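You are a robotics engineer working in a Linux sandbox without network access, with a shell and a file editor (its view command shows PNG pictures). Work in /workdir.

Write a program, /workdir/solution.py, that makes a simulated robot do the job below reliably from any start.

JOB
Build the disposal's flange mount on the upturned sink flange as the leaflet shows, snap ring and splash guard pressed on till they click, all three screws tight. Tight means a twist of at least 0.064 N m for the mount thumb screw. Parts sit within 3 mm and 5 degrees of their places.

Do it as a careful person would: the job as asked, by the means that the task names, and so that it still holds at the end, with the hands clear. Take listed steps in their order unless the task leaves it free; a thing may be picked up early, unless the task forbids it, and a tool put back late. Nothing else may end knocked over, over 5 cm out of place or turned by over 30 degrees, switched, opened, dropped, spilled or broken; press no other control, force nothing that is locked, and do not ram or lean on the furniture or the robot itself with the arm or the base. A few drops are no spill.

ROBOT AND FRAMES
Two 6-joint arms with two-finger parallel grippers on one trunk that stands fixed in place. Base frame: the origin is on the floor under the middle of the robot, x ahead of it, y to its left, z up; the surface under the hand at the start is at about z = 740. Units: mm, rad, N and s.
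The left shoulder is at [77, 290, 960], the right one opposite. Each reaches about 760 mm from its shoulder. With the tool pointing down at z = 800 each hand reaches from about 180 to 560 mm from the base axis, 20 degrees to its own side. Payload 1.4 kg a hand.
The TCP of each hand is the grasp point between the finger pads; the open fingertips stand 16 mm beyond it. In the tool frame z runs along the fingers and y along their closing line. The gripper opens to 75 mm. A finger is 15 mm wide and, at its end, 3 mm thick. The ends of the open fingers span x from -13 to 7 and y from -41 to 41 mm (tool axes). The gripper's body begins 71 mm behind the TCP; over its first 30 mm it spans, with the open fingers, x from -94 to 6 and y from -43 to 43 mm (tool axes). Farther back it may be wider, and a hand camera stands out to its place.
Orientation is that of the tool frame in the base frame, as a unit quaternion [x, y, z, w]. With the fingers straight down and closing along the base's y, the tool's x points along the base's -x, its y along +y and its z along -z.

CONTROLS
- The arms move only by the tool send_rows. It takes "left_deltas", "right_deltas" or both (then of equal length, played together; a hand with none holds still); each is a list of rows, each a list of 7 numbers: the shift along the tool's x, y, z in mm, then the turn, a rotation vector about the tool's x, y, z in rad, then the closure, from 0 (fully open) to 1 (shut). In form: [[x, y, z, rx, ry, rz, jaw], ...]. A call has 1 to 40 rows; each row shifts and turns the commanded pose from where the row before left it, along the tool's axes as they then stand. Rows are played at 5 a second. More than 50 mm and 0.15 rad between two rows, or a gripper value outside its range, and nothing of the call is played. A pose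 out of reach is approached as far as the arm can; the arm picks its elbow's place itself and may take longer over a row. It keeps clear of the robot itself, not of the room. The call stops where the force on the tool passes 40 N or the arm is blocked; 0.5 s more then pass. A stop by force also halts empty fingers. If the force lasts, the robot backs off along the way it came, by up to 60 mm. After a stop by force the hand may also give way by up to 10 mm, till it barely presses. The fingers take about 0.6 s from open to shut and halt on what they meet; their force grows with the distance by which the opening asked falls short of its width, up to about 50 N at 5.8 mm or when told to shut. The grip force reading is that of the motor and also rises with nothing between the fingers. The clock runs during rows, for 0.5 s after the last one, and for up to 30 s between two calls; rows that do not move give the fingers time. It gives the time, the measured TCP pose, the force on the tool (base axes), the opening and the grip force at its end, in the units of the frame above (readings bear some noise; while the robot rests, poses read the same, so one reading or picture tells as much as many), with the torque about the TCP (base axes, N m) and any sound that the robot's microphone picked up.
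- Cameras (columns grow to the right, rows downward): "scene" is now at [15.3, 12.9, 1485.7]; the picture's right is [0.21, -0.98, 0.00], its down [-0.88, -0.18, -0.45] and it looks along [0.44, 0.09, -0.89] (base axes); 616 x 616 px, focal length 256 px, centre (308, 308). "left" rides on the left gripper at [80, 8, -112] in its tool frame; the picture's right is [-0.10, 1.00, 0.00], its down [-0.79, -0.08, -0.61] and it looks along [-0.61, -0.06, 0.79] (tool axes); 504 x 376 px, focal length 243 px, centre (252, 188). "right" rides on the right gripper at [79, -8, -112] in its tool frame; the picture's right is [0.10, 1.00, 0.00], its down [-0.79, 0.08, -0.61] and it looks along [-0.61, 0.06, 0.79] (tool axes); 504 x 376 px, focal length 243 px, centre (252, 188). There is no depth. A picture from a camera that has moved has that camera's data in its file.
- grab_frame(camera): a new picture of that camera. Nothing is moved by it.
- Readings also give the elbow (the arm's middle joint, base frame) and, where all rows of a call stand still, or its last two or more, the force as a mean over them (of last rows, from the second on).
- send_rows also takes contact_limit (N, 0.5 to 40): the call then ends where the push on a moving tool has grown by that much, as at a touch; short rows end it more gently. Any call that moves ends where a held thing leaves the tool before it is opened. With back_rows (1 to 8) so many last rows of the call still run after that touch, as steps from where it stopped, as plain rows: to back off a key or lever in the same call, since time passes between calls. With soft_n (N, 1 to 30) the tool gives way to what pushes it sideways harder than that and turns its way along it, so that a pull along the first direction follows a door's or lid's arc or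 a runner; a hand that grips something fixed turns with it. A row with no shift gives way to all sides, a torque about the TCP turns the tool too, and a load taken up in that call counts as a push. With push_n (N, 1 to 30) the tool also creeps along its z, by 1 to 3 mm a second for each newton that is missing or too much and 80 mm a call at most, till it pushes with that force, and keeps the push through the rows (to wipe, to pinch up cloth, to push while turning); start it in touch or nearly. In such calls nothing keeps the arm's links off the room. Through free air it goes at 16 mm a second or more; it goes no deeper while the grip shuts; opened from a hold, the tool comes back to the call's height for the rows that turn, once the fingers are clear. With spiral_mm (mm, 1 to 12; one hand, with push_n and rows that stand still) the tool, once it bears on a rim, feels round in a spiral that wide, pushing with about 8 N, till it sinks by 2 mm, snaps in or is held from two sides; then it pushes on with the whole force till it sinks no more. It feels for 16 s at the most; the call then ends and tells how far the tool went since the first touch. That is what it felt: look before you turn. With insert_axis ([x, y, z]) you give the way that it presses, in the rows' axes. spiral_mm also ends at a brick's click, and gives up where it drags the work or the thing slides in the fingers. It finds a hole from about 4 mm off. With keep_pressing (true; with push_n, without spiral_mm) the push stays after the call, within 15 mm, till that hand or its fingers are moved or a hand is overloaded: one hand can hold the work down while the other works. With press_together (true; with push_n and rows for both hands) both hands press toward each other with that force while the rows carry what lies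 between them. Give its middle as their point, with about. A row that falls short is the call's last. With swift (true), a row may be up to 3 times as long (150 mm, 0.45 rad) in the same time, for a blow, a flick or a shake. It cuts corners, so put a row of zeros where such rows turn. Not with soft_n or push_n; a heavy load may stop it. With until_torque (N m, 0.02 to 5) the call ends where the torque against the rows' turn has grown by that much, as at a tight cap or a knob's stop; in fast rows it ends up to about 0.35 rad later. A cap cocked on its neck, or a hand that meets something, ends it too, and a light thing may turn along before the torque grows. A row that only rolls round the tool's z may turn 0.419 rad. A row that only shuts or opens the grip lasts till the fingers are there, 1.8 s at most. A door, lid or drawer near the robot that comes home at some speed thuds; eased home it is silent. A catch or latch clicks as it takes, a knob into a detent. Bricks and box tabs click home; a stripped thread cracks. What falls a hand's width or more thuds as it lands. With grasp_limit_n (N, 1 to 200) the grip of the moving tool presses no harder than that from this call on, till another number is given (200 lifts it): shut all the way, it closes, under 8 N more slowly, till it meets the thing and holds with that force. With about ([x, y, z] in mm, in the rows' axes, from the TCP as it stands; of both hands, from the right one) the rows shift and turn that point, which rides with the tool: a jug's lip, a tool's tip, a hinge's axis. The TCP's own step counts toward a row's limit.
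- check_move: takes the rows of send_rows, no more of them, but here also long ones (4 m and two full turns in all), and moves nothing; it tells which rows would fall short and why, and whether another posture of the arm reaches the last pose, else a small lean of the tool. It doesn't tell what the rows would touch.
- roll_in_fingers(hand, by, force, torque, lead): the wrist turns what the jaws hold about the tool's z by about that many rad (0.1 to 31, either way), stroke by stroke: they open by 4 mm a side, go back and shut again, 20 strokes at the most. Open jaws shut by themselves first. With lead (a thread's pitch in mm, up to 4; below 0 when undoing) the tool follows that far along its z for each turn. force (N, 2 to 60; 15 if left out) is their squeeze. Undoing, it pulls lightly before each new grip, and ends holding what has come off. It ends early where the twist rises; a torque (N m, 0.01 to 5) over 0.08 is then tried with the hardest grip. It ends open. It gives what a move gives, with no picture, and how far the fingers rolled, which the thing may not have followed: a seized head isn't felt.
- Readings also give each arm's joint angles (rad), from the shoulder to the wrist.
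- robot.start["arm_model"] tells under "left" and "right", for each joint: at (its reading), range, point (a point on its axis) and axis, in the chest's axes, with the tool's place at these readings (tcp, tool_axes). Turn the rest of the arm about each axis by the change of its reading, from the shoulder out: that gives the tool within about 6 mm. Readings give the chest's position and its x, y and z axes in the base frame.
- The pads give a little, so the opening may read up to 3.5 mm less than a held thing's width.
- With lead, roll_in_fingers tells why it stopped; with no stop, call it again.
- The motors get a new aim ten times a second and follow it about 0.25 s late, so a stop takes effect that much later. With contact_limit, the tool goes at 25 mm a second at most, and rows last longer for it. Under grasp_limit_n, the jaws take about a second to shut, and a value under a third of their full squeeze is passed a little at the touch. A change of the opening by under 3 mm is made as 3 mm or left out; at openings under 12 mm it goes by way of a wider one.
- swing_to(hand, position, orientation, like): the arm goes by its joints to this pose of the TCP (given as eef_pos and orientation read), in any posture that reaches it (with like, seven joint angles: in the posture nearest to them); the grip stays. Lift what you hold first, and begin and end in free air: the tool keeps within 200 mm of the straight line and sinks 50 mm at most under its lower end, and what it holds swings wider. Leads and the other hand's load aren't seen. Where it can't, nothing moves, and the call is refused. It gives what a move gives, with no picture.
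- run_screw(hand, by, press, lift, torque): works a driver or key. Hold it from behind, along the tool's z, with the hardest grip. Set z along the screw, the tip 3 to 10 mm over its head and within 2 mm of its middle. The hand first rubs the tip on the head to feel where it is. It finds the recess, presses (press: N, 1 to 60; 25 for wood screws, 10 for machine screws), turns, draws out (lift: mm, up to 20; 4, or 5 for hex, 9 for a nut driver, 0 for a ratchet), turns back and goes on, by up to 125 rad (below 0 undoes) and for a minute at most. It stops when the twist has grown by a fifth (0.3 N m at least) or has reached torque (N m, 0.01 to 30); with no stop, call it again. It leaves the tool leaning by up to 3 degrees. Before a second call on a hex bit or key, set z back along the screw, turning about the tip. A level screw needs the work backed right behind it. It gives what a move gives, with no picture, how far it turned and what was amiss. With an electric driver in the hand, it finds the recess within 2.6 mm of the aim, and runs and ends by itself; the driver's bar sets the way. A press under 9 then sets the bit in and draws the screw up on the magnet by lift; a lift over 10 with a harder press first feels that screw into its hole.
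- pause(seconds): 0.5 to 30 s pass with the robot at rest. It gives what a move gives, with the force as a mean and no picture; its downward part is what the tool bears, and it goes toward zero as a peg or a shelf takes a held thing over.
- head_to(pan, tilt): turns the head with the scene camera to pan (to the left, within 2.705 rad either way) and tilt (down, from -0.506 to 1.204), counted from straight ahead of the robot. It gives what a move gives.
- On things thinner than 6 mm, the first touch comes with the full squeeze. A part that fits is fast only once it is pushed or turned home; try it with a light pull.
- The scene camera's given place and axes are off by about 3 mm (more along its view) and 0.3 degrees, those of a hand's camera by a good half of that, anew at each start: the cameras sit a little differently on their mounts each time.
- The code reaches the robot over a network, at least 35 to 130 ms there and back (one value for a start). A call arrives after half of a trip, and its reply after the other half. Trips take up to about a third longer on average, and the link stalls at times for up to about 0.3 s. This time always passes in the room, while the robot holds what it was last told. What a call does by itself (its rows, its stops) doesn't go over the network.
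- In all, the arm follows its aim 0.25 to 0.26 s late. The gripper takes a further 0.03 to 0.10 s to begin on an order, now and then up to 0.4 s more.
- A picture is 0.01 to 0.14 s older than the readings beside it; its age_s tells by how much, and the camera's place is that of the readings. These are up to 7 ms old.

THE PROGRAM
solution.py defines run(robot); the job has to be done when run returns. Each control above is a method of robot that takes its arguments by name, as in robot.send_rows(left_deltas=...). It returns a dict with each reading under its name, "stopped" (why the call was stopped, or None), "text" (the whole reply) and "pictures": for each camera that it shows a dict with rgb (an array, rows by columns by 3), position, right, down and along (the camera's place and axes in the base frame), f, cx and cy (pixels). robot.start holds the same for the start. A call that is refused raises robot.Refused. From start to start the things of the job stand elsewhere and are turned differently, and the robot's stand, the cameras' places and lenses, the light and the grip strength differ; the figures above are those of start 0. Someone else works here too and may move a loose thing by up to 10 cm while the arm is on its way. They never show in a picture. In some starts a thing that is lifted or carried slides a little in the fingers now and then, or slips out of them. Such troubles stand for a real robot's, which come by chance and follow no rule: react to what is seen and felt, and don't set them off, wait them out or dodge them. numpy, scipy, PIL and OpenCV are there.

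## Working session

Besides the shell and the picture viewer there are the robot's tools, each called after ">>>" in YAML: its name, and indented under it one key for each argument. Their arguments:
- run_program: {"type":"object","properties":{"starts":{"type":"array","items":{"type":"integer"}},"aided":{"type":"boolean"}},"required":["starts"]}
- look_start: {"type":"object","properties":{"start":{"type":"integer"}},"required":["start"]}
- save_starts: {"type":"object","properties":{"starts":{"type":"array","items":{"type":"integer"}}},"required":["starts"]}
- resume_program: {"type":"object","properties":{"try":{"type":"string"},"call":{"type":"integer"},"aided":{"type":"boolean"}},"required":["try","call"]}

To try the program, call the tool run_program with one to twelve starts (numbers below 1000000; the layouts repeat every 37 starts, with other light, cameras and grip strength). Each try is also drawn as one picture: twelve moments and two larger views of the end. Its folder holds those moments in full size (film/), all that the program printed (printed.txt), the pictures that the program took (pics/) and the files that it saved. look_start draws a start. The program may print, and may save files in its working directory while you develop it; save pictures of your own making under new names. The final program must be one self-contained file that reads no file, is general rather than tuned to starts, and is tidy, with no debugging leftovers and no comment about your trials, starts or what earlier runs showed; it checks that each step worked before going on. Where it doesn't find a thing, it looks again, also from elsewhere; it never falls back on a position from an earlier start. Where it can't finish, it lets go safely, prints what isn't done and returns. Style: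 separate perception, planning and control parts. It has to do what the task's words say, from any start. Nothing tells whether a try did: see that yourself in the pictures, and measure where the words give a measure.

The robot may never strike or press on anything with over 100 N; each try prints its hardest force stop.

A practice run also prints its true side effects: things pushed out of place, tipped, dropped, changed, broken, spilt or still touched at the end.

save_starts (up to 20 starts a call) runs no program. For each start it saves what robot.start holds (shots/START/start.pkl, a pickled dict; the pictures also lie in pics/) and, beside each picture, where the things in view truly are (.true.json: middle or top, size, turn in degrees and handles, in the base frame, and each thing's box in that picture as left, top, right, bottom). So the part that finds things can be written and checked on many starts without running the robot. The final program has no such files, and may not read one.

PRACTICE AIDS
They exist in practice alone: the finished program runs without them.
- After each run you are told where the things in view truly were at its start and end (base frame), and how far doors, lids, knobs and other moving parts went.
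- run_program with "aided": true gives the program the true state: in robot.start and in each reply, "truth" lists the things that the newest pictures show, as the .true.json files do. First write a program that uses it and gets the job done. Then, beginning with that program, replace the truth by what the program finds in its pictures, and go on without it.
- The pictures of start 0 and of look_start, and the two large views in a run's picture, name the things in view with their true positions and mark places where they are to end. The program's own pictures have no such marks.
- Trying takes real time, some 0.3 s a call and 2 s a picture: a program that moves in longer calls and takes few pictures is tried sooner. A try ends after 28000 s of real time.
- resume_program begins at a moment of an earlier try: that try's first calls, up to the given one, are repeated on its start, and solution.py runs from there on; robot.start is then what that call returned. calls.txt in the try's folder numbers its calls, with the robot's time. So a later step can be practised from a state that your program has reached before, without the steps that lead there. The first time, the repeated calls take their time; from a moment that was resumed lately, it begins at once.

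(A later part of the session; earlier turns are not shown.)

```bash
cd /workdir; cat src/c_view.py src/d_find.py
```

```text
# ======================================================================
# Perception: pictures and edge fits
# ======================================================================

# The left hand's outline in its own picture, with the jaws open and shut.
HAND_OPEN = np.array([(188, 160), (165, 190), (95, 252), (82, 274), (130, 345), (150, 376), (370, 376),
                      (410, 335), (446, 276), (412, 230), (340, 175), (317, 149), (313, 165), (328, 262),
                      (258, 268), (258, 300), (194, 300), (194, 175)], float)
HAND_SHUT = np.array([(250, 155), (238, 182), (188, 245), (148, 278), (130, 345), (150, 376), (385, 376),
                      (398, 335), (385, 290), (312, 238), (264, 182), (253, 155), (250, 170), (252, 262),
                      (252, 268), (252, 300), (252, 300), (252, 170)], float)


class View:
    """A hand camera's picture with the camera's pose."""

    def __init__(self, picture, camera, side, opening):
        self.camera, self.focal = camera, picture["f"]
        self.middle = np.array([picture["cx"], picture["cy"]], float)
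        image = cv2.GaussianBlur(picture["rgb"].astype(np.float32), (0, 0), 0.6)
        red, green, blue = cv2.split(image)
        total = red + green + blue + 30
        self.channels = np.dstack([np.sqrt(total / 765), (red - blue) / total,
                                   (1.5 * green - 0.75 * (red + blue)) / total])
        self.size = np.array(image.shape[1::-1])
        outline = HAND_SHUT + (HAND_OPEN - HAND_SHUT) * opening / 75
        if side == "right":
            outline = outline * [-1, 1] + [self.size[0], 0]
        hand = cv2.fillPoly(np.zeros(image.shape[:2], np.uint8), [outline.round().astype(np.int32)], 1)
        self.blocked = cv2.dilate(hand, cv2.getStructuringElement(cv2.MORPH_ELLIPSE, (11, 11))) > 0
        self.blocked[:3] = self.blocked[-3:] = self.blocked[:, :3] = self.blocked[:, -3:] = True

    @property
    def eye(self):
        return self.camera[:3, 3]

    def project(self, points):
        local = (points - self.eye) @ self.camera[:3, :3]
        depth = np.where(local[..., 2:] > 10, local[..., 2:], 1e-3)
        return local[..., :2] / depth * self.focal + self.middle

    def ground(self, pixels, height):
        """Where the rays through these pixels meet a level; far away where they do not."""
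        rays = np.concatenate([(pixels - self.middle) / self.focal, np.ones_like(pixels[..., :1])], -1)
        rays = rays @ self.camera[:3, :3].T
        return self.eye + rays * (height - self.eye[2]) / np.minimum(rays[..., 2:], -1e-3)

    def shows(self, pixels):
        index = np.clip(pixels, 0, self.size - 1).astype(int)
        return ~self.blocked[index[..., 1], index[..., 0]]

    def sample(self, pixels):
        return cv2.remap(self.channels, np.clip(pixels - 0.5, -9, 999).astype(np.float32), None,
                         cv2.INTER_CUBIC, borderMode=cv2.BORDER_REPLICATE)

    def sees(self, points, others=()):
        """Which points are hidden neither by the hand nor by the others, given as shapes with their poses."""
        seen = self.shows(self.project(points))
        for other, place in others:
            back = inverse(place)
            seen &= ~other.hides(apply(back, points), apply(back, self.eye), slack=-1.0)
        return seen

    def expect(self, shape, frame, others=(), clip=True):
        """The edge points in view: their rows, pixels and outward directions."""
        rows = shape.edges(apply(inverse(frame), self.eye))
        if clip:
            rows = rows[self.sees(apply(frame, rows[:, :3]), others)]
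        points = apply(frame, rows[:, :3])
        pixels = self.project(points)
        along = self.project(points + 0.1 * rows[:, 3:6] @ frame[:3, :3].T) - pixels
        outside = self.project(points + 0.1 * rows[:, 6:9] @ frame[:3, :3].T) - pixels
        out = along[:, ::-1] * [1, -1] / (np.linalg.norm(along, axis=1, keepdims=True) + 1e-12)
        return rows, pixels, out * np.where((out * outside).sum(1, keepdims=True) < 0, -1, 1)

    def find_edges(self, looks, pixels, out, spread):
        """For each point, the distance to the likeliest edge across it, and a weight."""
        if not len(pixels):
            return np.zeros(0), np.zeros(0)
        reach = math.ceil(2.5 * spread) + 1.5
        steps = np.arange(-reach, reach + 0.1, 0.5)
        grid = pixels[:, None] + steps[None, :, None] * out[:, None]
        beside = (out[:, ::-1] * [1, -1])[:, None]
        profile = sum(self.sample(grid + k * beside) for k in (-1, 0, 1)) / 3
        change = profile[:, :-2] - profile[:, 2:]
        edge = np.where(looks.any(1)[:, None], (change * looks[:, None]).sum(2), np.linalg.norm(change, axis=2))
        before, here, after, steps = edge[:, :-2], edge[:, 1:-1], edge[:, 2:], steps[2:-2]
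        peak = (here >= before) & (here > after) & (here > 0.01)
        merit = np.where(peak, np.sqrt(np.abs(here)) * np.exp(-0.5 * (steps / spread) ** 2), 0)
        best = (np.arange(len(pixels)), merit.argmax(1))
        bend = np.minimum(before[best] - 2 * here[best] + after[best], -1e-9)
        distance = steps[best[1]] + np.clip(0.25 * (before[best] - after[best]) / bend, -0.5, 0.5)
        return distance, np.where(merit[best] > 0, np.minimum(1, here[best] / 0.035), 0)

    def sensitivity(self, points, out, origin):
        """How the points move across their edges as their thing is nudged."""
        local = (points - self.eye) @ self.camera[:3, :3]
        gain = np.c_[out, -(out * local[:, :2]).sum(1) / local[:, 2]] * self.focal / local[:, 2:]
        gain = gain @ self.camera[:3, :3].T
        return np.c_[gain, np.cross(points - origin, gain)]


class Fit:
    """A fitted pose, its information matrix, and the share of its edges that the picture bears out."""

    def __init__(self, view, shape, frame, information, agrees):
        self.view, self.shape, self.frame, self.information = view, shape, frame, information
        self.support = agrees.mean() if len(agrees) else 0.0
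        self.share = len(agrees) / max(1, len(shape.edges(apply(inverse(frame), view.eye))))
        self.merit = self.support * min(1.0, 1.3 * self.share) ** 0.5

    def colour(self, others=(), percentile=50):
        """The face's brightness at this percentile, with its middling warmth and greenness."""
        points = apply(self.frame, self.shape.skin[0])
        points = points[self.view.sees(points, others)]
        if not len(points):
            return np.full(3, -9.0)
        samples = self.view.sample(self.view.project(points)[None])[0]
        return np.r_[np.percentile(samples[:, 0], percentile), np.median(samples[:, 1:], 0)]

    def has_colour(self, others=()):
        colour, (_, low, high) = self.colour(others), self.shape.skin
        return bool(np.all((low <= colour) & (colour <= high)))


def fit_shape(view, shape, frame, leeway, spreads=(4, 2.5, 1.5, 1, 1), others=(), prior=None, pivot=None, keys=True):
    """Fits a shape to the picture's edges.

    Leeway is the spread of the three shifts and three turns away from the prior pose, along and about
    the axes of the pivot. Without keys, the marks that depend on the thing's turn are left out.
    """
    prior = frame if prior is None else prior
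    pivot = shift(*prior[:3, 3]) if pivot is None else pivot
    axes, lever = pivot[:3, :3].T, pivot[:3, 3] - prior[:3, 3]
    motion = np.block([[axes, axes @ np.cross(np.eye(3), lever).T], [0 * axes, axes]])
    stiffness = motion.T @ np.diag(1 / np.array(leeway, float) ** 2) @ motion
    for spread in spreads:
        rows, pixels, out = view.expect(shape, frame, others)
        used = (rows[:, 13] == 0) | keys
        rows, pixels, out = rows[used], pixels[used], out[used]
        distance, strength = view.find_edges(rows[:, 9:12], pixels, out, spread)
        target = pixels + distance[:, None] * out
        scale = max(0.35, 0.35 * spread)
        for _ in range(3):
            points = apply(frame, rows[:, :3])
            miss = ((target - view.project(points)) * out).sum(1)
            weight = strength / (1 + (miss / scale) ** 2) / (2 * scale) ** 2
            slope = view.sensitivity(points, out, frame[:3, 3])
            information = slope.T @ (slope * weight[:, None])
            pull = slope.T @ (weight * miss) + stiffness @ offset(prior, frame)
            frame = nudged(frame, np.linalg.solve(information + stiffness, pull))
    return Fit(view, shape, frame, information, (strength > 0.3) * np.exp(-0.5 * (miss / 0.7) ** 2))


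# ======================================================================
# Perception: finding things
# ======================================================================

def likely_places(view, shape, frame, reach, count, keys=False):
    """The best few places within reach of a pose, at its height and attitude, by the edges around them."""
    coarse = float(np.clip(1.7 * view.focal / norm(view.eye - frame[:3, 3]), 1.0, 3.0))
    smooth = cv2.GaussianBlur(view.channels, (0, 0), 0.8 * coarse)
    slopes = np.stack(np.gradient(smooth, axis=(1, 0)), -1) * coarse
    step, tile = round(2 * coarse), 24
    pixels = np.stack(np.meshgrid(np.arange(0, view.size[0], step), np.arange(0, view.size[1], step)), -1) + 0.5
    places = view.ground(pixels, frame[2, 3])
    wanted = np.linalg.norm(places - frame[:3, 3], axis=-1) < reach
    scores = np.zeros(wanted.shape, np.float32)
    for top, left in itertools.product(range(0, scores.shape[0], tile), range(0, scores.shape[1], tile)):
        area = np.s_[top:top + tile, left:left + tile]
        spots = places[area][wanted[area]]
        if not len(spots):
            continue
        rows, _, out = view.expect(shape, pose(frame, spots.mean(0)), clip=False)
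        used = np.flatnonzero((rows[:, 13] == 0) | keys)
        used = used[np.linspace(0, len(used) - 1, min(len(used), 56)).astype(int)]
        looks, out = rows[used, 9:12], out[used]
        at = view.project(spots[:, None] + rows[used, :3] @ frame[:3, :3].T)
        seen, index = view.shows(at), np.clip(at, 0, view.size - 1).astype(int)
        slope = slopes[index[..., 1], index[..., 0]]
        across = -np.einsum("gncd,nd->gnc", slope, out)
        along = np.linalg.norm(np.einsum("gncd,nd->gnc", slope, out[:, ::-1] * [1, -1]), axis=2)
        edge = np.where(looks.any(1), (across * looks).sum(2), np.linalg.norm(across, axis=2))
        votes = np.clip((edge - along) / 0.012, 0, 1) * seen
        scores[area][wanted[area]] = votes.sum(1) / np.maximum(seen.sum(1), 0.75 * len(used))
    peaks = np.flatnonzero((scores == cv2.dilate(scores, np.ones((5, 5)))) & (scores > 0.15))
    peaks = peaks[np.argsort(-scores.flat[peaks])[:count]]
    return [(scores.flat[peak], pose(frame, places.reshape(-1, 3)[peak])) for peak in peaks]


def search(view, shape, frame, reach, leeway, others=(), count=5, keys=False):
    """Fits of a shape within reach of a pose, the best first."""
    fits = [fit_shape(view, shape, place, leeway, (4, 3, 2, 1.5, 1, 1), others, keys=keys)
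            for _, place in likely_places(view, shape, frame, reach, count, keys)]
    return sorted((fit for fit in fits if fit.has_colour(others)), key=lambda fit: -fit.merit)


def find_board(view, near, others=()):
    """The board's fit, turned as nearly like the given pose as its square allows, or None."""
    def fit_from(frame):
        return fit_shape(view, BOARD, frame, [30, 30, 15, 0.06, 0.06, 0.15], (8, 6, 4, 3, 2, 1.5, 1, 1), others)

    best = fit_shape(view, BOARD, near, [6, 6, 4, 0.02, 0.02, 0.03], others=others)
    if best.merit < 0.65:
        best = max(best, fit_from(near), key=lambda fit: fit.merit)
    if best.merit < 0.58:
        places = [place for yaw in np.arange(-40, 50, 10) * DEG
                  for place in likely_places(view, BOARD, level(*near[:2, 3], TABLE, yaw_of(near) + yaw), 280, 2, True)]
        places = sorted(places, key=lambda place: -place[0])[:4]
        best = max([best] + [fit_from(frame) for _, frame in places], key=lambda fit: fit.merit)
    return best if best.merit > 0.5 and best.support > 0.58 else None


def label_signs(fit):
    """For each side of the board, from -y round to -x, how much it looks like the labelled one; 0 if unseen."""
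    signs, along = np.zeros(4), np.r_[np.arange(-60, 60, 2), np.arange(-96, -87), np.arange(88, 97)]
    face = np.array([(x, -100, z) for x in along for z in range(10, 22, 2)], float)
    for side in range(4):
        frame = fit.frame @ turn(z=side * math.pi / 2)
        towards, points = apply(inverse(frame), fit.view.eye) - (0, -100, 15), apply(frame, face)
        warmth, seen = fit.view.sample(fit.view.project(points)[None])[0, :, 1], fit.view.sees(points)
        middle, ends = warmth[seen & (np.abs(face[:, 0]) < 70)], warmth[seen & (np.abs(face[:, 0]) > 70)]
        if -towards[1] > 0.2 * norm(towards) and len(middle) > 100 and len(ends) > 30:
            signs[side] = np.median(ends) - np.median(middle) - 0.045
    return signs


def tray_points(view):
    """Places on the table that the green trays cover."""
    green = cv2.erode((view.channels[..., 2] > 0.07).astype(np.uint8), np.ones((5, 5))) > 0
    rows, columns = np.nonzero((green & ~view.blocked)[::3, ::3])
    points = view.ground(3.0 * np.c_[columns, rows], TABLE + 4)
    return points[np.linalg.norm(points - view.eye, axis=1) < 600, :2]


def fit_held(view, shape, tool, held, others=()):
    """Fits a thing that may have slid or swivelled between the fingertips since it was last seen."""
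    pivot, leeway = tool @ shift(2, 0, 11), [4, 2, 4, 0.06, 0.1, 0.03]
    fits = [fit_shape(view, shape, tool @ held, leeway, others=others, pivot=pivot)]
    if fits[0].support < 0.7:
        for slide, *angles in itertools.product((0, -5, 5), (0, -0.08, 0.08), (0, -0.12, 0.12), (0,)):
            frame = pivot @ shift(slide, 0, 0) @ turn(*angles) @ inverse(pivot) @ tool @ held
            fits.append(fit_shape(view, shape, frame, leeway, (4, 2.5, 1.5, 1), others, pivot=pivot))
    best = max(fits, key=lambda fit: fit.merit)
    return fit_shape(view, shape, best.frame, leeway, (1.5, 1, 1), others, pivot=pivot)


def swept(section, azimuth=0.0):
    """Points given by radius and height, at each degree round the z axis."""
    angle = azimuth + np.arange(360) * DEG
    return np.stack([np.outer(section[:, 0], np.cos(angle)), np.outer(section[:, 0], np.sin(angle)),
                     np.outer(section[:, 1], np.ones(360))], -1).reshape(-1, 3)


def mark_profile(fit, others=()):
    """For each degree by which the ring may be turned from its pose, how well its mark stands out there."""
    view, shape, frame = fit.view, fit.shape, fit.frame
    section, azimuth, half = shape.mark
    local = swept(section, azimuth)
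    eye, points = apply(inverse(frame), view.eye), apply(frame, local)
    behind = eye + (local - eye) * (eye[2] + 1) / (eye[2] - local[:, 2:])
    free = (view.sees(points, others) & ~shape.hides(behind, eye, slack=-0.8, count=1)).reshape(-1, 360)
    unlike = (view.sample(view.project(points).reshape(-1, 360, 2)) - fit.colour(others, 30)) / [0.1, 0.09, 0.045]
    unlike[..., 0] = np.maximum(unlike[..., 0], 0)
    alike = (np.exp(-0.5 * (unlike ** 2).sum(2)) * free).sum(0)
    half = round(half / DEG)

    def window(first, last):
        total, count = (sum(np.roll(row, -k) for k in range(first, last + 1)) for row in (alike, free.sum(0)))
        return total / np.maximum(count, 1), count / len(section) / (last - first + 1)

    (inside, share), (before, share_before), (after, share_after) = (
        window(1 - half, half - 1), window(-2 * half - 3, -half - 2), window(half + 2, 2 * half + 3))
    profile = (inside - (before + after) / 2 - 0.3 * np.abs(before - after)) \
        * np.sqrt(np.minimum(share, np.minimum(share_before, share_after)))
    return np.tile(profile.reshape(shape.folds, -1).sum(0), shape.folds)


def slit_profile(fit, others=()):
    """For each degree by which the guard may be turned from its pose, how well its eight slits show there."""
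    view, frame = fit.view, fit.frame
    local = swept(np.array([(radius, 3.0) for radius in range(12, 30)]))
    points = apply(frame, local)
    free = view.sees(points, others) & ~GUARD.hides(local, apply(inverse(frame), view.eye), slack=-1.5, count=2)
    free = free.reshape(-1, 360)
    free &= np.roll(free, 5, 1) & np.roll(free, -5, 1)
    colour = view.sample(view.project(points).reshape(-1, 360, 2))
    line = ((colour - (np.roll(colour, 5, 1) + np.roll(colour, -5, 1)) / 2) * free[..., None]).mean(0)
    return 3 * np.tile(np.linalg.norm(line, axis=1).reshape(8, -1).sum(0), 8)
```

```bash
cd /workdir; cat src/g_arm.py src/h_plan.py
```

```text
# ======================================================================
# Planning: the arm's model
# ======================================================================

def twist(axis, point, angle):
    matrix = rotation(axis * angle)
    return pose(matrix, point - matrix @ point)


class Kinematics:
    """One arm as its motors read it: a turret, three joints in a plane, and a wrist."""

    def __init__(self, model, chest):
        self.moving = [i for i, axis in enumerate(model["axis"]) if norm(axis) > 0.5]
        self.rest, self.limits, points, axes = (np.array(model[k], float)[self.moving]
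                                                for k in ("at", "range", "point", "axis"))
        self.points, self.axes = points + chest, axes / np.linalg.norm(axes, axis=1, keepdims=True)
        self.tool = pose(Rotation.from_matrix(np.array(model["tool_axes"]).T).as_matrix(),
                         np.array(model["tcp"]) + chest)
        self.base = self.points[0]
        along = np.linalg.lstsq(np.c_[self.axes[4], -self.axes[5]], self.points[5] - self.points[4], rcond=None)[0]
        wrist = self.points[4] + along[0] * self.axes[4]
        self.wrist = apply(inverse(self.tool), wrist)
        self.ahead = np.cross(self.axes[1], UP)
        chain = np.diff([*self.points[:4], wrist], axis=0)
        self.links = chain @ self.ahead + 1j * chain[:, 2]

    def forward(self, joints):
        """The tool's pose, and a point on each joint's axis with that axis."""
        frame, points, axes = np.eye(4), [], []
        for point, axis, angle in zip(self.points, self.axes, joints - self.rest):
            points.append(apply(frame, point))
            axes.append(frame[:3, :3] @ axis)
            frame = frame @ twist(axis, point, angle)
        return frame @ self.tool, np.array(points), np.array(axes)

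    def solve(self, target):
        """The joint angles for a pose with the elbow up, or None beyond the arm's length."""
        wrist = apply(target, self.wrist) - self.base
        heading = math.atan2(wrist[1], wrist[0])
        ahead = np.array([math.cos(heading), math.sin(heading), 0])
        pointing, resting = target[:3, 2], self.tool[:3, 2]
        pitch = -np.angle(complex(pointing @ ahead, pointing[2]) / complex(resting @ self.ahead, resting[2]))
        span = complex(wrist @ ahead, wrist[2]) - self.links[0] - self.links[3] * np.exp(-1j * pitch)
        upper, fore, length = abs(self.links[1]), abs(self.links[2]), abs(span)
        if not 30 < length < upper + fore - 0.01:
            return None
        raised = np.angle(span) + math.acos((upper ** 2 + length ** 2 - fore ** 2) / (2 * upper * length))
        shoulder = -wrap(raised - np.angle(self.links[1]))
        elbow = -wrap(np.angle((span - upper * np.exp(1j * raised)) / self.links[2])) - shoulder
        turret = wrap(heading - math.atan2(self.ahead[1], self.ahead[0])) * self.axes[0, 2]
        left = rotation(self.axes[1] * -pitch) @ rotation(self.axes[0] * -turret) @ target[:3, :3]
        swing = math.atan2(np.cross(resting, left[:, 2]) @ self.axes[4], resting @ left[:, 2])
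        roll = rotation_vector(rotation(self.axes[4] * -swing) @ left @ self.tool[:3, :3].T) @ self.axes[5]
        joints = self.rest + [turret, shoulder, elbow, pitch - shoulder - elbow, swing, roll]
        joints[5] = wrap(joints[5])
        return joints

    def margin(self, joints):
        """How far the joints are from their limits and the elbow from being straight."""
        if joints is None:
            return -1.0
        return min((joints - self.limits[:, 0]).min(), (self.limits[:, 1] - joints).min(), joints[2] - 0.3)


class Calibration:
    """Learns where the tool truly is from pictures of the board, which lies level on the table.

    Unknown are the joints' zeros, the wrist's sag, the shoulder's pose, the camera's mount and the board's place.
    """

    SPREAD = np.array([0.005, 0.02, 0.02, 0.05, 0.05, 0.025, 0.007, 0.007,
                       3, 3, 5, 0.008, 0.012, 0.002, 0.6, 0.6, 0.8, 0.002, 0.002, 0.002])
    EXPECTED = np.array([0, 0.018, -0.01, 0, 0, 0, 0.011, 0.019, 0, 0, 0, 0, -0.012, 0, 0, 0, 0, 0, 0, 0])
    SLACK = np.array([0.0033, 0.0005, 0, 0.0002, 0.0008, 0.0008])
    NOISE = np.diag(np.array([0.8, 0.8, 1.2, 0.003, 0.003, 0.003]) ** 2)

    def __init__(self, kinematics, mount):
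        self.kinematics, self.mount = kinematics, mount
        self.forget()

    def forget(self):
        self.values, self.sightings, self.board, self.misfit = self.EXPECTED.copy(), [], None, 0.0

    def _model(self, joints, way):
        tool, points, axes = self.kinematics.forward(joints)
        weight = np.cross(apply(tool, (-35, 0, -100)) - points[3:5], (0, 0, -0.01))
        load = (weight * axes[3:5]).sum(1)
        angles = self.values[:6] - self.SLACK * way
        angles[3:5] += self.values[6:8] * load
        error = shift(*self.values[8:11]) @ twist(self.values[11:14], points[0], 1.0)
        for axis, point, angle in zip(axes, points, angles):
            error = error @ twist(axis, point, angle)
        return error @ tool, points, axes, load

    def tool(self, joints, way=0.0):
        """The tool's true pose; way tells, from -1 to 1, in which direction each motor last pulled."""
        return self._model(joints, way)[0]

    def camera(self, tool):
        return tool @ nudged(self.mount, self.values[14:20])

    def joints_for(self, target, way=0.0, passes=3):
        """The joint angles that truly bring the tool to a pose, or None."""
        joints = self.kinematics.solve(target)
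        for _ in range(passes):
            if joints is None:
                return None
            joints = self.kinematics.solve(
                self.kinematics.forward(joints)[0] @ inverse(self.tool(joints, way)) @ target)
        return joints

    def learn(self, joints, way, fit):
        """Takes in a fit of the board, seen at these joint angles."""
        covariance = 3 * np.linalg.inv(fit.information + 1e-4 * np.eye(6)) + self.NOISE
        if self.board is None:
            self.board = level(*fit.frame[:2, 3], TABLE, yaw_of(fit.frame))
        self.sightings.append((joints, way, inverse(fit.view.camera) @ fit.frame, np.linalg.inv(covariance)))
        for robust in (False, False, True, True):
            self._improve(robust)

    def _improve(self, robust):
        count = len(self.values)
        normal = np.diag(np.r_[1 / self.SPREAD ** 2, 1e-6, 1e-6, 1e-6])
        pull = np.r_[(self.EXPECTED - self.values) / self.SPREAD ** 2, 0, 0, 0]
        self.misfit = norm((self.EXPECTED - self.values) / self.SPREAD) ** 2
        for joints, way, seen, weight in self.sightings:
            tool, points, axes, load = self._model(joints, way)
            camera = self.camera(tool)
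            frame = camera @ seen
            miss, place, slope = offset(frame, self.board), frame[:3, 3], np.zeros((6, count + 3))
            slope[:, :6] = np.c_[np.cross(axes, place - points), axes].T
            slope[:, 6:8] = slope[:, 3:5] * load
            for first, basis, pivot in ((8, np.eye(3), points[0]), (14, tool[:3, :3].T, camera[:3, 3])):
                slope[:3, first:first + 3] = basis.T
                slope[:, first + 3:first + 6] = np.c_[np.cross(basis, place - pivot), basis].T
            slope[[0, 1, 5], [count, count + 1, count + 2]] = -1
            self.misfit += miss @ weight @ miss
            if robust:
                weight = weight / (1 + miss @ weight @ miss / 20)
            normal += slope.T @ weight @ slope
            pull -= slope.T @ weight @ miss
        step = np.linalg.solve(normal, pull)
        self.values = self.values + step[:count]
        self.board = nudged(self.board, np.r_[step[count:count + 2], 0, 0, 0, step[-1]])


# ======================================================================
# Planning: grasps, viewpoints and paths
# ======================================================================

TIP = np.array([4.6, 0, 16.0])
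PASSING = 900.0


class Part:
    """A loose part: how it lies, how it is pinched, and how it goes on. Heights are those of its underside."""

    def __init__(self, name, shape, lying, sway, radius, azimuths, tips, opening, width, lowest, seat, yaws):
        self.name, self.shape, self.lying, self.sway = name, shape, lying, sway
        self.radius, self.azimuths, self.tips = radius, np.array(azimuths) * DEG, tips
        self.opening, self.width = opening, width
        self.lowest, self.seat, self.yaws = lowest, seat, np.array(yaws) * DEG

    def grasps(self, lean):
        return [pinch(self.radius, azimuth, self.tips, flip, lean) for azimuth in self.azimuths for flip in (-1, 1)]

    def leeway(self, spread, yaw=0.001):
        return [spread, spread, 6, self.sway, self.sway, yaw]


ROUND = range(0, 360, 15)
BETWEEN_LUGS = [lug + gap for lug in (90, 210, 330) for gap in (30, 45, 60, 75, 90)]
FIBER_GASKET = Part("fiber gasket", GASKET, 11, 0.08, 74.3, [0], 5, 22, (0.7, 6), 35, 34, ROUND)
BACKUP = Part("backup ring", BACKUP_RING, 4, 0.03, 66.6, ROUND, 4.5, 22, (0.7, 6), 38, 37, ROUND)
MOUNTING = Part("mounting ring", MOUNTING_RING, 4, 0.03, 46.6, BETWEEN_LUGS, 7, 26, (4, 11), 69, 40, ROUND)
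SNAP = Part("snap ring", SNAP_RING, 10, 0.12, 46.6, [0], 7, 22, (0.7, 6), 69, 58, ROUND)
THUMB_SCREW = Part("thumb screw", SCREW_IN_SLEEVE, 7, 0.02, 0, range(0, 180, 15), 39.5, 34, (15, 23), 47, 41.5, ROUND)
SPLASH_GUARD = Part("splash guard", GUARD, 4, 0.03, 35.6, ROUND, 13.5, 22, (1.5, 8), 68, 66, range(0, 360, 45))
PARTS = FIBER_GASKET, BACKUP, MOUNTING, SNAP, THUMB_SCREW, SPLASH_GUARD


def attitude(yaw, lean):
    """The tool pointing down, its camera side turned by yaw from the robot and its wrist leaning to that side."""
    return turn(z=yaw) @ DOWN @ turn(y=-lean)


def tips_at(point, yaw, lean, x=TIP[0]):
    return shift(*point) @ attitude(yaw, lean) @ shift(-x, 0, -TIP[2])


def pinch(radius, azimuth, tips, flip, lean):
    """The tool's pose that pinches a ring's wall, or at radius 0 a screw's head, with the fingertips at a height."""
    return turn(z=azimuth) @ tips_at((radius, 0, tips), flip * math.pi / 2, lean, 1 + 8 * max(0.0, lean))


def viewpoint(point, yaw, lean, distance):
    """A tool pose from which the hand's camera sees a point just short of the fingertips."""
    facing = attitude(yaw, lean)
    place = point - apply(facing, [80 - distance * math.sin(20 * DEG), 0, distance * math.cos(20 * DEG) - 112])
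    return pose(facing, (*place[:2], max(place[2], TABLE + 135)))


def hand_points(opening):
    """Points on the outline of the fingers, the gripper's body and the camera, in the tool frame."""
    points = [(104, y, -108) for y in (-15, 15)]
    points += [(x, y, -71) for x in (7, -27, -60, -94) for y in (-67, -33, 0, 33, 67)]
    for z, thickness in ((16, 2), (12, 2.5), (8, 3.2), (0, 4.7), (-10, 6.6), (-20, 10), (-32, 15), (-45, 20)):
        back = min(2.6, 0.95 * z - 14)
        points += [(x, sign * (opening / 2 + y), z) for sign in (-1, 1)
                   for x, y in ((6.6, 0), (6.6, thickness), (back / 2 + 3.3, thickness / 2), (back, 1))]
    return np.array(points, float)


class Arm:
    """Tells how well one arm can take a pose."""

    def __init__(self, kinematics, calibration):
        self.kinematics, self.calibration, self.body = kinematics, calibration, Shape()
        self.body.solid(-1, 9000, 0, 878, (158 - 9000, 0))
        self.body.solid(-1, 60, 0, 1010, kinematics.base[:2])

    def heading(self, point):
        return math.atan2(*(point[:2] - self.kinematics.base[:2])[::-1])

    def distance(self, point):
        return norm(point[:2] - self.kinematics.base[:2])

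    def strain(self, tool, opening=0.0, obstacles=(), room=3.0):
        """0 for an easy pose, up to about 2 near the arm's limits, and infinite for one that it cannot take."""
        joints = self.calibration.joints_for(tool, passes=1)
        margin, points = self.kinematics.margin(joints), hand_points(opening)
        if margin < 0.06:
            return math.inf
        body = self.body.gap(apply(self.kinematics.forward(joints)[0], points))
        gap = min((shape.gap(apply(inverse(frame) @ tool, points)) for shape, frame in obstacles), default=99)
        if body < 2 or gap < room:
            return math.inf
        return max(0.0, 1.2 - 3 * margin) + max(0.0, 1 - body / 25) + max(0.0, 0.6 - 0.1 * (gap - room))

    def within_reach(self, tool):
        """The pose, or else the nearest one toward the middle of the arm's range; None if there is none."""
        heading = self.heading(tool[:3, 3])
        easy = self.kinematics.base[:2] + 330 * np.array([math.cos(heading), math.sin(heading)])
        way = np.array([max(easy[0], 350), easy[1]]) - tool[:2, 3]
        poses = (shift(*share * way, 0) @ tool for share in np.linspace(0, 1, 2 + int(norm(way) / 15)))
        return next((frame for frame in poses if self.strain(frame, 30) < 1.2), None)


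def plan_transfer(arm, part, start, goals, around_start, around_goal):
    """The easiest grasp and goal for taking a part from its start to one of the goals, given with their costs."""
    known = {}

    def strain(tool, lift, opening, obstacles):
        key = (lift, *np.round(tool[:3].ravel() * 100).astype(int))
        if key not in known:
            known[key] = arm.strain(tool, opening, obstacles)
            if known[key] < math.inf:
                known[key] += arm.strain(shift(0, 0, lift) @ tool, opening)
        return known[key]

    best = math.inf, None, None
    for lean, lean_cost in ((0, 0), (10, 0.1), (20, 0.5), (-10, 0.8), (27, 1.2), (35, 2.5)):
        for grasp in part.grasps(lean * DEG) if lean_cost < best[0] else ():
            taking = lean_cost + strain(start @ grasp, 60, part.opening, around_start)
            for goal, goal_cost in goals:
                if taking + goal_cost < best[0]:
                    cost = taking + goal_cost + strain(goal @ grasp, 40, 14 + part.width[1], around_goal)
                    best = min(best, (cost, grasp, goal), key=lambda option: option[0])
    return best


def plan_sweep(arm, centre, radius, half_width, top, first, last, obstacles):
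    """Tool poses by which the shut fingertips push a mark round a frame's z axis, from one azimuth to another."""
    way, heading, best = np.sign(last - first), arm.heading(centre[:3, 3]), (math.inf, None)
    for lean, yaw in itertools.product((21 * DEG, 10 * DEG, 0), (heading, 0, heading - 0.6, heading + 0.6)):
        touching = apply(tips_at((0, 0, 0), yaw, lean), hand_points(0))
        touching, path = touching[touching[:, 2] < 9.5], []
        for angle in np.r_[first - way * 7 / radius, np.linspace(first, last, 2 + int(abs(last - first) * radius / 5))]:
            mark = centre @ turn(z=angle) @ shift(radius, 0, top - 8)
            behind = (half_width + (touching @ mark[:3, 1] * way).max()) / radius
            path.append(tips_at(apply(centre @ turn(z=angle - way * behind), (radius, 0, top - 8)), yaw, lean))
        checked = path[::4] + path[-1:] + [shift(0, 0, 40) @ path[0], shift(0, 0, 40) @ path[-1]]
        cost = max(arm.strain(tool, 0, obstacles, 1.0) for tool in checked) + 21 * DEG - lean
        best = min(best, (cost, path), key=lambda option: option[0])
        if cost < 0.3:
            break
    return best[1]


def plan_drag(arms, board, trays):
    """The pull toward the robot after which both arms work best on the board.

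    The board keeps off the trays, and comes hardly nearer than they lie, so that it stays on the table.
    """
    def covered(frame):
        local = apply(inverse(frame), np.c_[trays, np.full(len(trays), TABLE)])
        return (np.abs(local[:, :2]).max(1) < 108).sum()

    def cost(pull):
        near, far = sorted(arm.distance(board[:3, 3] + pull) for arm in arms)
        return max(0, near - 440) + 0.7 * max(0, far - 510) + 0.1 * norm(pull) + 12 * pull.any()

    front = apply(board, [(x, y, 0) for x in (-100, 100) for y in (-100, 100)])[:, 0].min()
    room = min(board[0, 3] - 380, front - np.percentile(trays[:, 0], 1) + 30) if len(trays) else 0
    pulls = [np.zeros(3)]
    for angle in np.arange(-30, 31, 10) * DEG:
        for length in range(5, 111, 5):
            pull = -length * np.array([math.cos(angle), math.sin(angle), 0])
            if -pull[0] > room or covered(shift(*pull) @ board) > covered(board) + 3:
                break
            pulls.append(pull)
    return min(pulls, key=cost)


def plan_presses(arm, board, ear):
    """Poses, the best first, in which the open fingertips straddle the neck as near its middle as they can."""
    def straddle(azimuth, distance, z):
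        return board @ turn(z=azimuth) @ tips_at((distance, 0, z), 0, 0, 6.6)

    def cost(azimuth):
        tool = straddle(azimuth, 19, 59)
        if min(abs(wrap(azimuth + side * 61 * DEG - ear)) for side in (-1, 1)) < 24 * DEG:
            return math.inf
        return arm.strain(tool, 75) + arm.strain(shift(0, 0, 50) @ tool, 75) + arm.distance(tool[:3, 3]) / 100

    options, chosen = sorted((cost(azimuth), azimuth) for azimuth in np.array(ROUND) * DEG), []
    for value, azimuth in options:
        if value < math.inf and all(abs(wrap(azimuth - other)) > 40 * DEG for other in chosen):
            chosen.append(azimuth)
    return [inverse(board) @ straddle(azimuth, 19, 0) for azimuth in chosen]


def plan_stroke(arm, head, obstacles):
    """The tool's lean, and its yaws over the longest clockwise turn that it can give a screw's head."""
    best = 0, []
    for lean in (14 * DEG,):
        run = []
        for yaw in arm.heading(head) + np.arange(104, -105, -8) * DEG:
            tool = tips_at(head, yaw, lean, 1 + 8 * lean)
            fits = arm.strain(tool, 34, obstacles) + arm.strain(shift(0, 0, 30) @ tool) < math.inf
            run = run + [yaw] if fits else []
            best = max(best, (lean, run), key=lambda option: len(option[1]))
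    return best
```

```bash
cd /workdir; cat src/k_hand.py dev/devtools.py dev/lib.py dev/vm.py
```

```text
# ======================================================================
# Control: one hand
# ======================================================================

class Trouble(Exception):
    """A step did not work."""


class Hand:
    """Moves one tool to true poses, allowing for the arm's errors and friction."""

    LAG = np.array([4.5, 11, 9, 6, 8, 7]) / 1000

    def __init__(self, robot, side):
        self.robot, self.side = robot, side
        self.kinematics = Kinematics(robot.start["arm_model"][side], np.array(robot.start["chest position"]))
        self._read(robot.start)
        self.aim, self.closure = self.reading, 1 - min(self.opening, 75) / 75
        self.way = np.zeros(6)
        self.sag = np.zeros(6)
        picture = robot.start["pictures"][side]
        axes = Rotation.from_matrix(np.c_[picture["right"], picture["down"], picture["along"]]).as_matrix()
        self.calibration = Calibration(self.kinematics, inverse(self.reading) @ pose(axes, picture["position"]))

    def _read(self, reply):
        self.reply = reply
        self.reading = pose(Rotation.from_quat(reply[self.side + "_orientation"]).as_matrix(),
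                            reply[self.side + "_eef_pos"])
        self.opening = reply[self.side + "_gripper_width"]
        self.force = np.array(reply[self.side + "_contact_force"])
        self.joints = self.kinematics.solve(self.reading)
        if self.joints is None:
            self.joints = np.array(reply[self.side + "_joint angles"])[self.kinematics.moving]

    @property
    def tool(self):
        return self.calibration.tool(self.joints, self.way)

    def look(self):
        picture = self.robot.grab_frame(camera=self.side)["pictures"][self.side]
        return View(picture, self.calibration.camera(self.tool), self.side, self.opening)

    def margin(self, target):
        return self.kinematics.margin(self.calibration.joints_for(target, guess=self.joints))

    def joints_for(self, target):
        joints = self.calibration.joints_for(target, self.way, self.joints)
        if self.kinematics.margin(joints) < 0:
            raise Trouble(f"the {self.side} hand cannot reach {target[:3, 3].round()}")
        return joints

    def send(self, aims, rest=0, **options):
        """Plays rows through these aims, which are poses as the motors read them."""
        rows, last, pace = [], self.aim, 2.5 if options.get("swift") else 1
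        for aim in aims:
            step = inverse(last) @ aim
            parts = math.ceil(max(1e-6, norm(step[:3, 3]) / 45, norm(rotation_vector(step)) / 0.148) / pace)
            start, change = last, offset(aim, last)
            for part in range(1, parts + 1):
                point = nudged(start, change * part / parts)
                step, last = inverse(last) @ point, point
                rows.append([*map(float, step[:3, 3]), *map(float, rotation_vector(step)), float(self.closure)])
        rows += [[0, 0, 0, 0, 0, 0, float(self.closure)]] * rest
        for first in range(0, len(rows), 40):
            self._read(self.robot.send_rows(**{self.side + "_deltas": rows[first:first + 40]}, **options))
            if self.reply["stopped"] or "out of reach" in self.reply["text"]:
                self.aim = self.reading
                return False
        self.aim = last
        return True

    def _lead(self):
        return self.LAG * self.way + self.sag

    def follow(self, path, rest=1, **options):
        """Moves through joint angles, each motor leading by what its friction takes."""
        aims, turning, travelled = [], self.joints.copy(), np.zeros(6)
        for joints in path:
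            change = joints - turning
            onward = change * self.way > 0
            back = ~onward & (np.abs(change) > 0.002)
            travelled = np.where(back, 0, travelled) + np.abs(change) * (onward | back)
            self.way = np.where(back, np.sign(change), self.way)
            turning = np.where(onward | back, joints, turning)
            aims.append(self.kinematics.forward(joints + self._lead())[0])
        arrived = self.send(aims, rest, **options)
        return arrived, travelled

    def steps_to(self, target, stride=25.0, start=None):
        start = self.tool if start is None else start
        change = offset(target, start)
        count = max(1, math.ceil(norm(change[:3]) / stride), math.ceil(norm(change[3:]) * 250 / stride))
        return [self.joints_for(nudged(start, change * k / count)) for k in range(1, count + 1)]

    def move(self, target, stride=25.0, **options):
        """Goes straight to a pose; tells whether it was not stopped."""
        return self.follow(self.steps_to(target, stride), **options)[0]

    def swing(self, target, stride=25.0):
        """Goes to a pose by the joints, never sinking under the lower end."""
        start, goal, first = self.joints, self.joints_for(target), self.tool
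        count = max(1, math.ceil(norm(target[:3, 3] - first[:3, 3]) / stride),
                    math.ceil(np.abs(goal - start).max() * 250 / stride))
        path = []
        for k in range(1, count + 1):
            joints = start + (goal - start) * k / count
            frame = self.calibration.tool(joints)
            frame[2, 3] = max(frame[2, 3], min(first[2, 3], target[2, 3]))
            lifted = self.calibration.joints_for(frame, guess=joints)
            path.append(lifted if self.kinematics.margin(lifted) > 0 and k < count else joints)
        if not self.follow(path)[0]:
            raise Trouble(f"the {self.side} hand was stopped on its way")

    def travel(self, target, height):
        """Goes up to a clear height, across, and down to a pose."""
        def raised(frame):
            return shift(0, 0, max(0.0, height - frame[2, 3])) @ frame
        if self.tool[2, 3] < height - 5:
            self.move(raised(self.tool))
        self.swing(raised(target))
        if target[2, 3] < height:
            self.move(target)

    def settle(self, target, tolerance=0.5, run_up=15.0, tries=5, point=(0, 0, 0)):
        """Comes down on a pose again and again, till the given point of the tool stops on its mark."""
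        above = self.joints_for(shift(0, 0, run_up) @ target)
        change = self.joints_for(target) - above
        way = np.where(np.abs(change) > 0.004, np.sign(change), [1, 1, -1, -1, 1, 1])
        goal = self.calibration.joints_for(target, way, self.joints)
        start = goal - way * np.maximum(np.abs(change), [0.012, 0.025, 0.025, 0.02, 0.02, 0.02])
        for attempt in range(tries):
            self.follow([self.joints_for(shift(0, 0, run_up / 2) @ self.tool), start - 0.004 * way], rest=1)
            self.way = way
            self.send([self.kinematics.forward(start + (goal - start) * k / 3 + self._lead())[0] for k in range(4)], 1)
            self.sag += np.clip(goal - self.joints, -0.03, 0.03) / min(3.0, attempt + 1.3)
            miss = apply(self.tool, point) - apply(target, point)
            LOG('   settle', attempt, 'miss', miss, 'f', self.force)
            if norm(miss[:2]) < tolerance and abs(miss[2]) < 2 * tolerance:
                return True
        return False

    def grip(self, opening, **options):
        self.closure, self.sag = 1 - opening / 75, np.zeros(6)
        self.send([], 1, **options)
import pickle, sys, os
np.set_printoptions(precision=2, suppress=True, linewidth=200)
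_out = open('out.txt', 'w')
def LOG(*a): print(*a, file=_out); _out.flush()
def truth(d, name): return [t for t in d['truth'] if t['name'] == name]
ORIGIN = {'upturned sink flange': (0, 0, -37), 'mounting ring tray': (0, 0, -11), 'backup ring tray': (0, 0, -6), 'mounting ring': (0, -6.5, -8), 'backup ring': (0, 0, -6),
          'fiber gasket': (-8, 0, -8), 'snap ring': (-1, 0, -7.5), 'splash guard': (0, 0, -10.5), 'mount thumb screw': (0, 0, -25.5)}
def true_frame(t): return level(*t['centre'], t['yaw'] * DEG) @ shift(*ORIGIN[t['name']])
def fmt(T): return '[%.1f %.1f %.1f | yaw %.1f tilt %.1f,%.1f]' % (*T[:3, 3], yaw_of(T if T[2, 2] > 0 else T @ DOWN) / DEG, *(T[:2, 2] * np.sign(T[2, 2]) / DEG))
class Spy:
    """counts calls, logs texts, keeps truth and pictures"""
    def __init__(s, robot): s.r = robot; s.start = robot.start; s.Refused = robot.Refused; s.n = 0; s.truth = None; s.npic = 0; s.clock = 0
    def __getattr__(s, k):
        def call(**kw):
            s.n += 1
            d = getattr(s.r, k)(**kw)
            if k == 'grab_frame': s.truth = d.get('truth'); s.pic = list(d['pictures'].values())[0]; s.npic += 1
            else:
                s.clock = d.get('clock', s.clock)
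                extra = [l for l in d['text'].split('\n') if not l.startswith(('clock', 'left_', 'right_', 'chest', 'head pan', 'left joints allow', 'right joints allow', 'stops so far'))]
                if extra or d['stopped']: LOG('   [%d t=%.0f %s %s]' % (s.n, s.clock, k, {a: b for a, b in kw.items() if 'deltas' not in a}), d['stopped'], extra)
            return d
        return call
def save_view(robot, view, name, items=()):
    im = cv2.resize(robot.pic['rgb'], None, fx=2, fy=2, interpolation=cv2.INTER_CUBIC)
    for shape, frame, *o in items:
        rows, px, out = view.expect(shape, frame, *o)
        for (u, v), r in zip(px, rows): cv2.circle(im, (int((u * 2 - .5) * 16), int((v * 2 - .5) * 16)), 12, (255, 0, 255) if not r[13] else (0, 255, 255), -1, cv2.LINE_AA, 4)
    cv2.imwrite('v%04d_%s.jpg' % (robot.n, name), im[::-1, ::-1, ::-1], [cv2.IMWRITE_JPEG_QUALITY, 92])
import pickle, glob, sys, time
from PIL import Image
for _f in sorted(glob.glob('/workdir/src/[a-y]_*.py')): exec(compile(open(_f).read(), _f, 'exec'))
np.set_printoptions(precision=2, suppress=True, linewidth=170)
def load(f):
    d = pickle.load(open(f, 'rb')); d['pic'] = list(d['pictures'].values())[0]; return d
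def truth(d, name): return [t for t in d['truth'] if t['name'] == name]
def overlay(view, rgb, items, sc=3, crop=True, size=None):
    im = cv2.resize(rgb, None, fx=sc, fy=sc, interpolation=cv2.INTER_CUBIC); allp = []
    for shape, frame, *o in items:
        rows, px, out = view.expect(shape, frame, *o); allp.append(px)
        for (u, v), r in zip(px, rows): cv2.circle(im, (int((u * sc - .5) * 16), int((v * sc - .5) * 16)), 14, (255, 0, 255) if not r[13] else (0, 255, 255), -1, cv2.LINE_AA, 4)
    px = np.vstack(allp)
    if crop and len(px):
        a = np.maximum((px.min(0) - 8) * sc, 0).astype(int); b = ((px.max(0) + 8) * sc).astype(int); im = im[a[1]:b[1], a[0]:b[0]]
    if size: k = size / max(im.shape[:2]); im = cv2.resize(im, None, fx=k, fy=k, interpolation=cv2.INTER_AREA if k < 1 else cv2.INTER_CUBIC)
    return im
def sheet(ims, cols, out='/workdir/m.png', rot=True, labels=None):
    H = max(m.shape[0] for m in ims); W = max(m.shape[1] for m in ims)
    o = np.zeros((H * ((len(ims) + cols - 1) // cols), W * cols, 3), np.uint8)
    for i, m in enumerate(ims):
        m = np.ascontiguousarray(m[::-1, ::-1] if rot else m)
        if labels: cv2.putText(m, str(labels[i]), (3, 14), 0, 0.5, (255, 255, 0), 1, cv2.LINE_AA)
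        o[(i // cols) * H:(i // cols) * H + m.shape[0], (i % cols) * W:(i % cols) * W + m.shape[1]] = m
    Image.fromarray(o).save(out)
ORIGIN = {'upturned sink flange': (0, 0, -37), 'mounting ring': (0, -6.5, -8), 'backup ring': (0, 0, -6),'fiber gasket': (-8, 0, -8), 'snap ring': (-1, 0, -7.5), 'splash guard': (0, 0, -10.5), 'mount thumb screw': (0, 0, -25.5)}
def true_frame(t): return level(*t['centre'], t['yaw'] * DEG) @ shift(*ORIGIN[t['name']])
def fmt(T): return '[%.1f %.1f %.1f | yaw %.1f tilt %.1f,%.1f]' % (*T[:3, 3], yaw_of(T if T[2, 2] > 0 else T @ DOWN) / DEG, *(T[:2, 2] * np.sign(T[2, 2]) / DEG))
def rawview(pic, side, opening):
    return View(pic, pose(Rotation.from_matrix(np.c_[pic['right'], pic['down'], pic['along']]).as_matrix(), pic['position']), side, opening)
import sys,glob,cv2,numpy as np
run,cols,sc=sys.argv[1],int(sys.argv[2]),float(sys.argv[3]); fs=sorted(glob.glob('/workdir/runs/%s/v*.jpg'%run))
sel=sys.argv[4:]
if sel:
    o=[]
    for s in sel:
        if ':' in s: a,b=map(int,s.split(':')); o+=[f for f in fs if a<=int(f.split('/')[-1][1:5])<=b]
        elif s.isdigit(): o+=[f for f in fs if int(f.split('/')[-1][1:5])==int(s)]
        else: o+=[f for f in fs if s in f.split('/')[-1]]
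    fs=o
ims=[]
for f in fs:
    m=cv2.imread(f)[200:]; m=cv2.resize(m,None,fx=sc,fy=sc,interpolation=cv2.INTER_AREA if sc<1 else cv2.INTER_CUBIC); cv2.putText(m,f.split('/')[-1][:-4],(3,14),0,.5,(0,255,255),1,cv2.LINE_AA); ims.append(m)
H,W=ims[0].shape[:2]; o=np.zeros((H*((len(ims)+cols-1)//cols),W*cols,3),np.uint8)
for i,m in enumerate(ims): o[i//cols*H:(i//cols+1)*H,i%cols*W:(i%cols+1)*W]=m
cv2.imwrite('/workdir/m.png',o)
```

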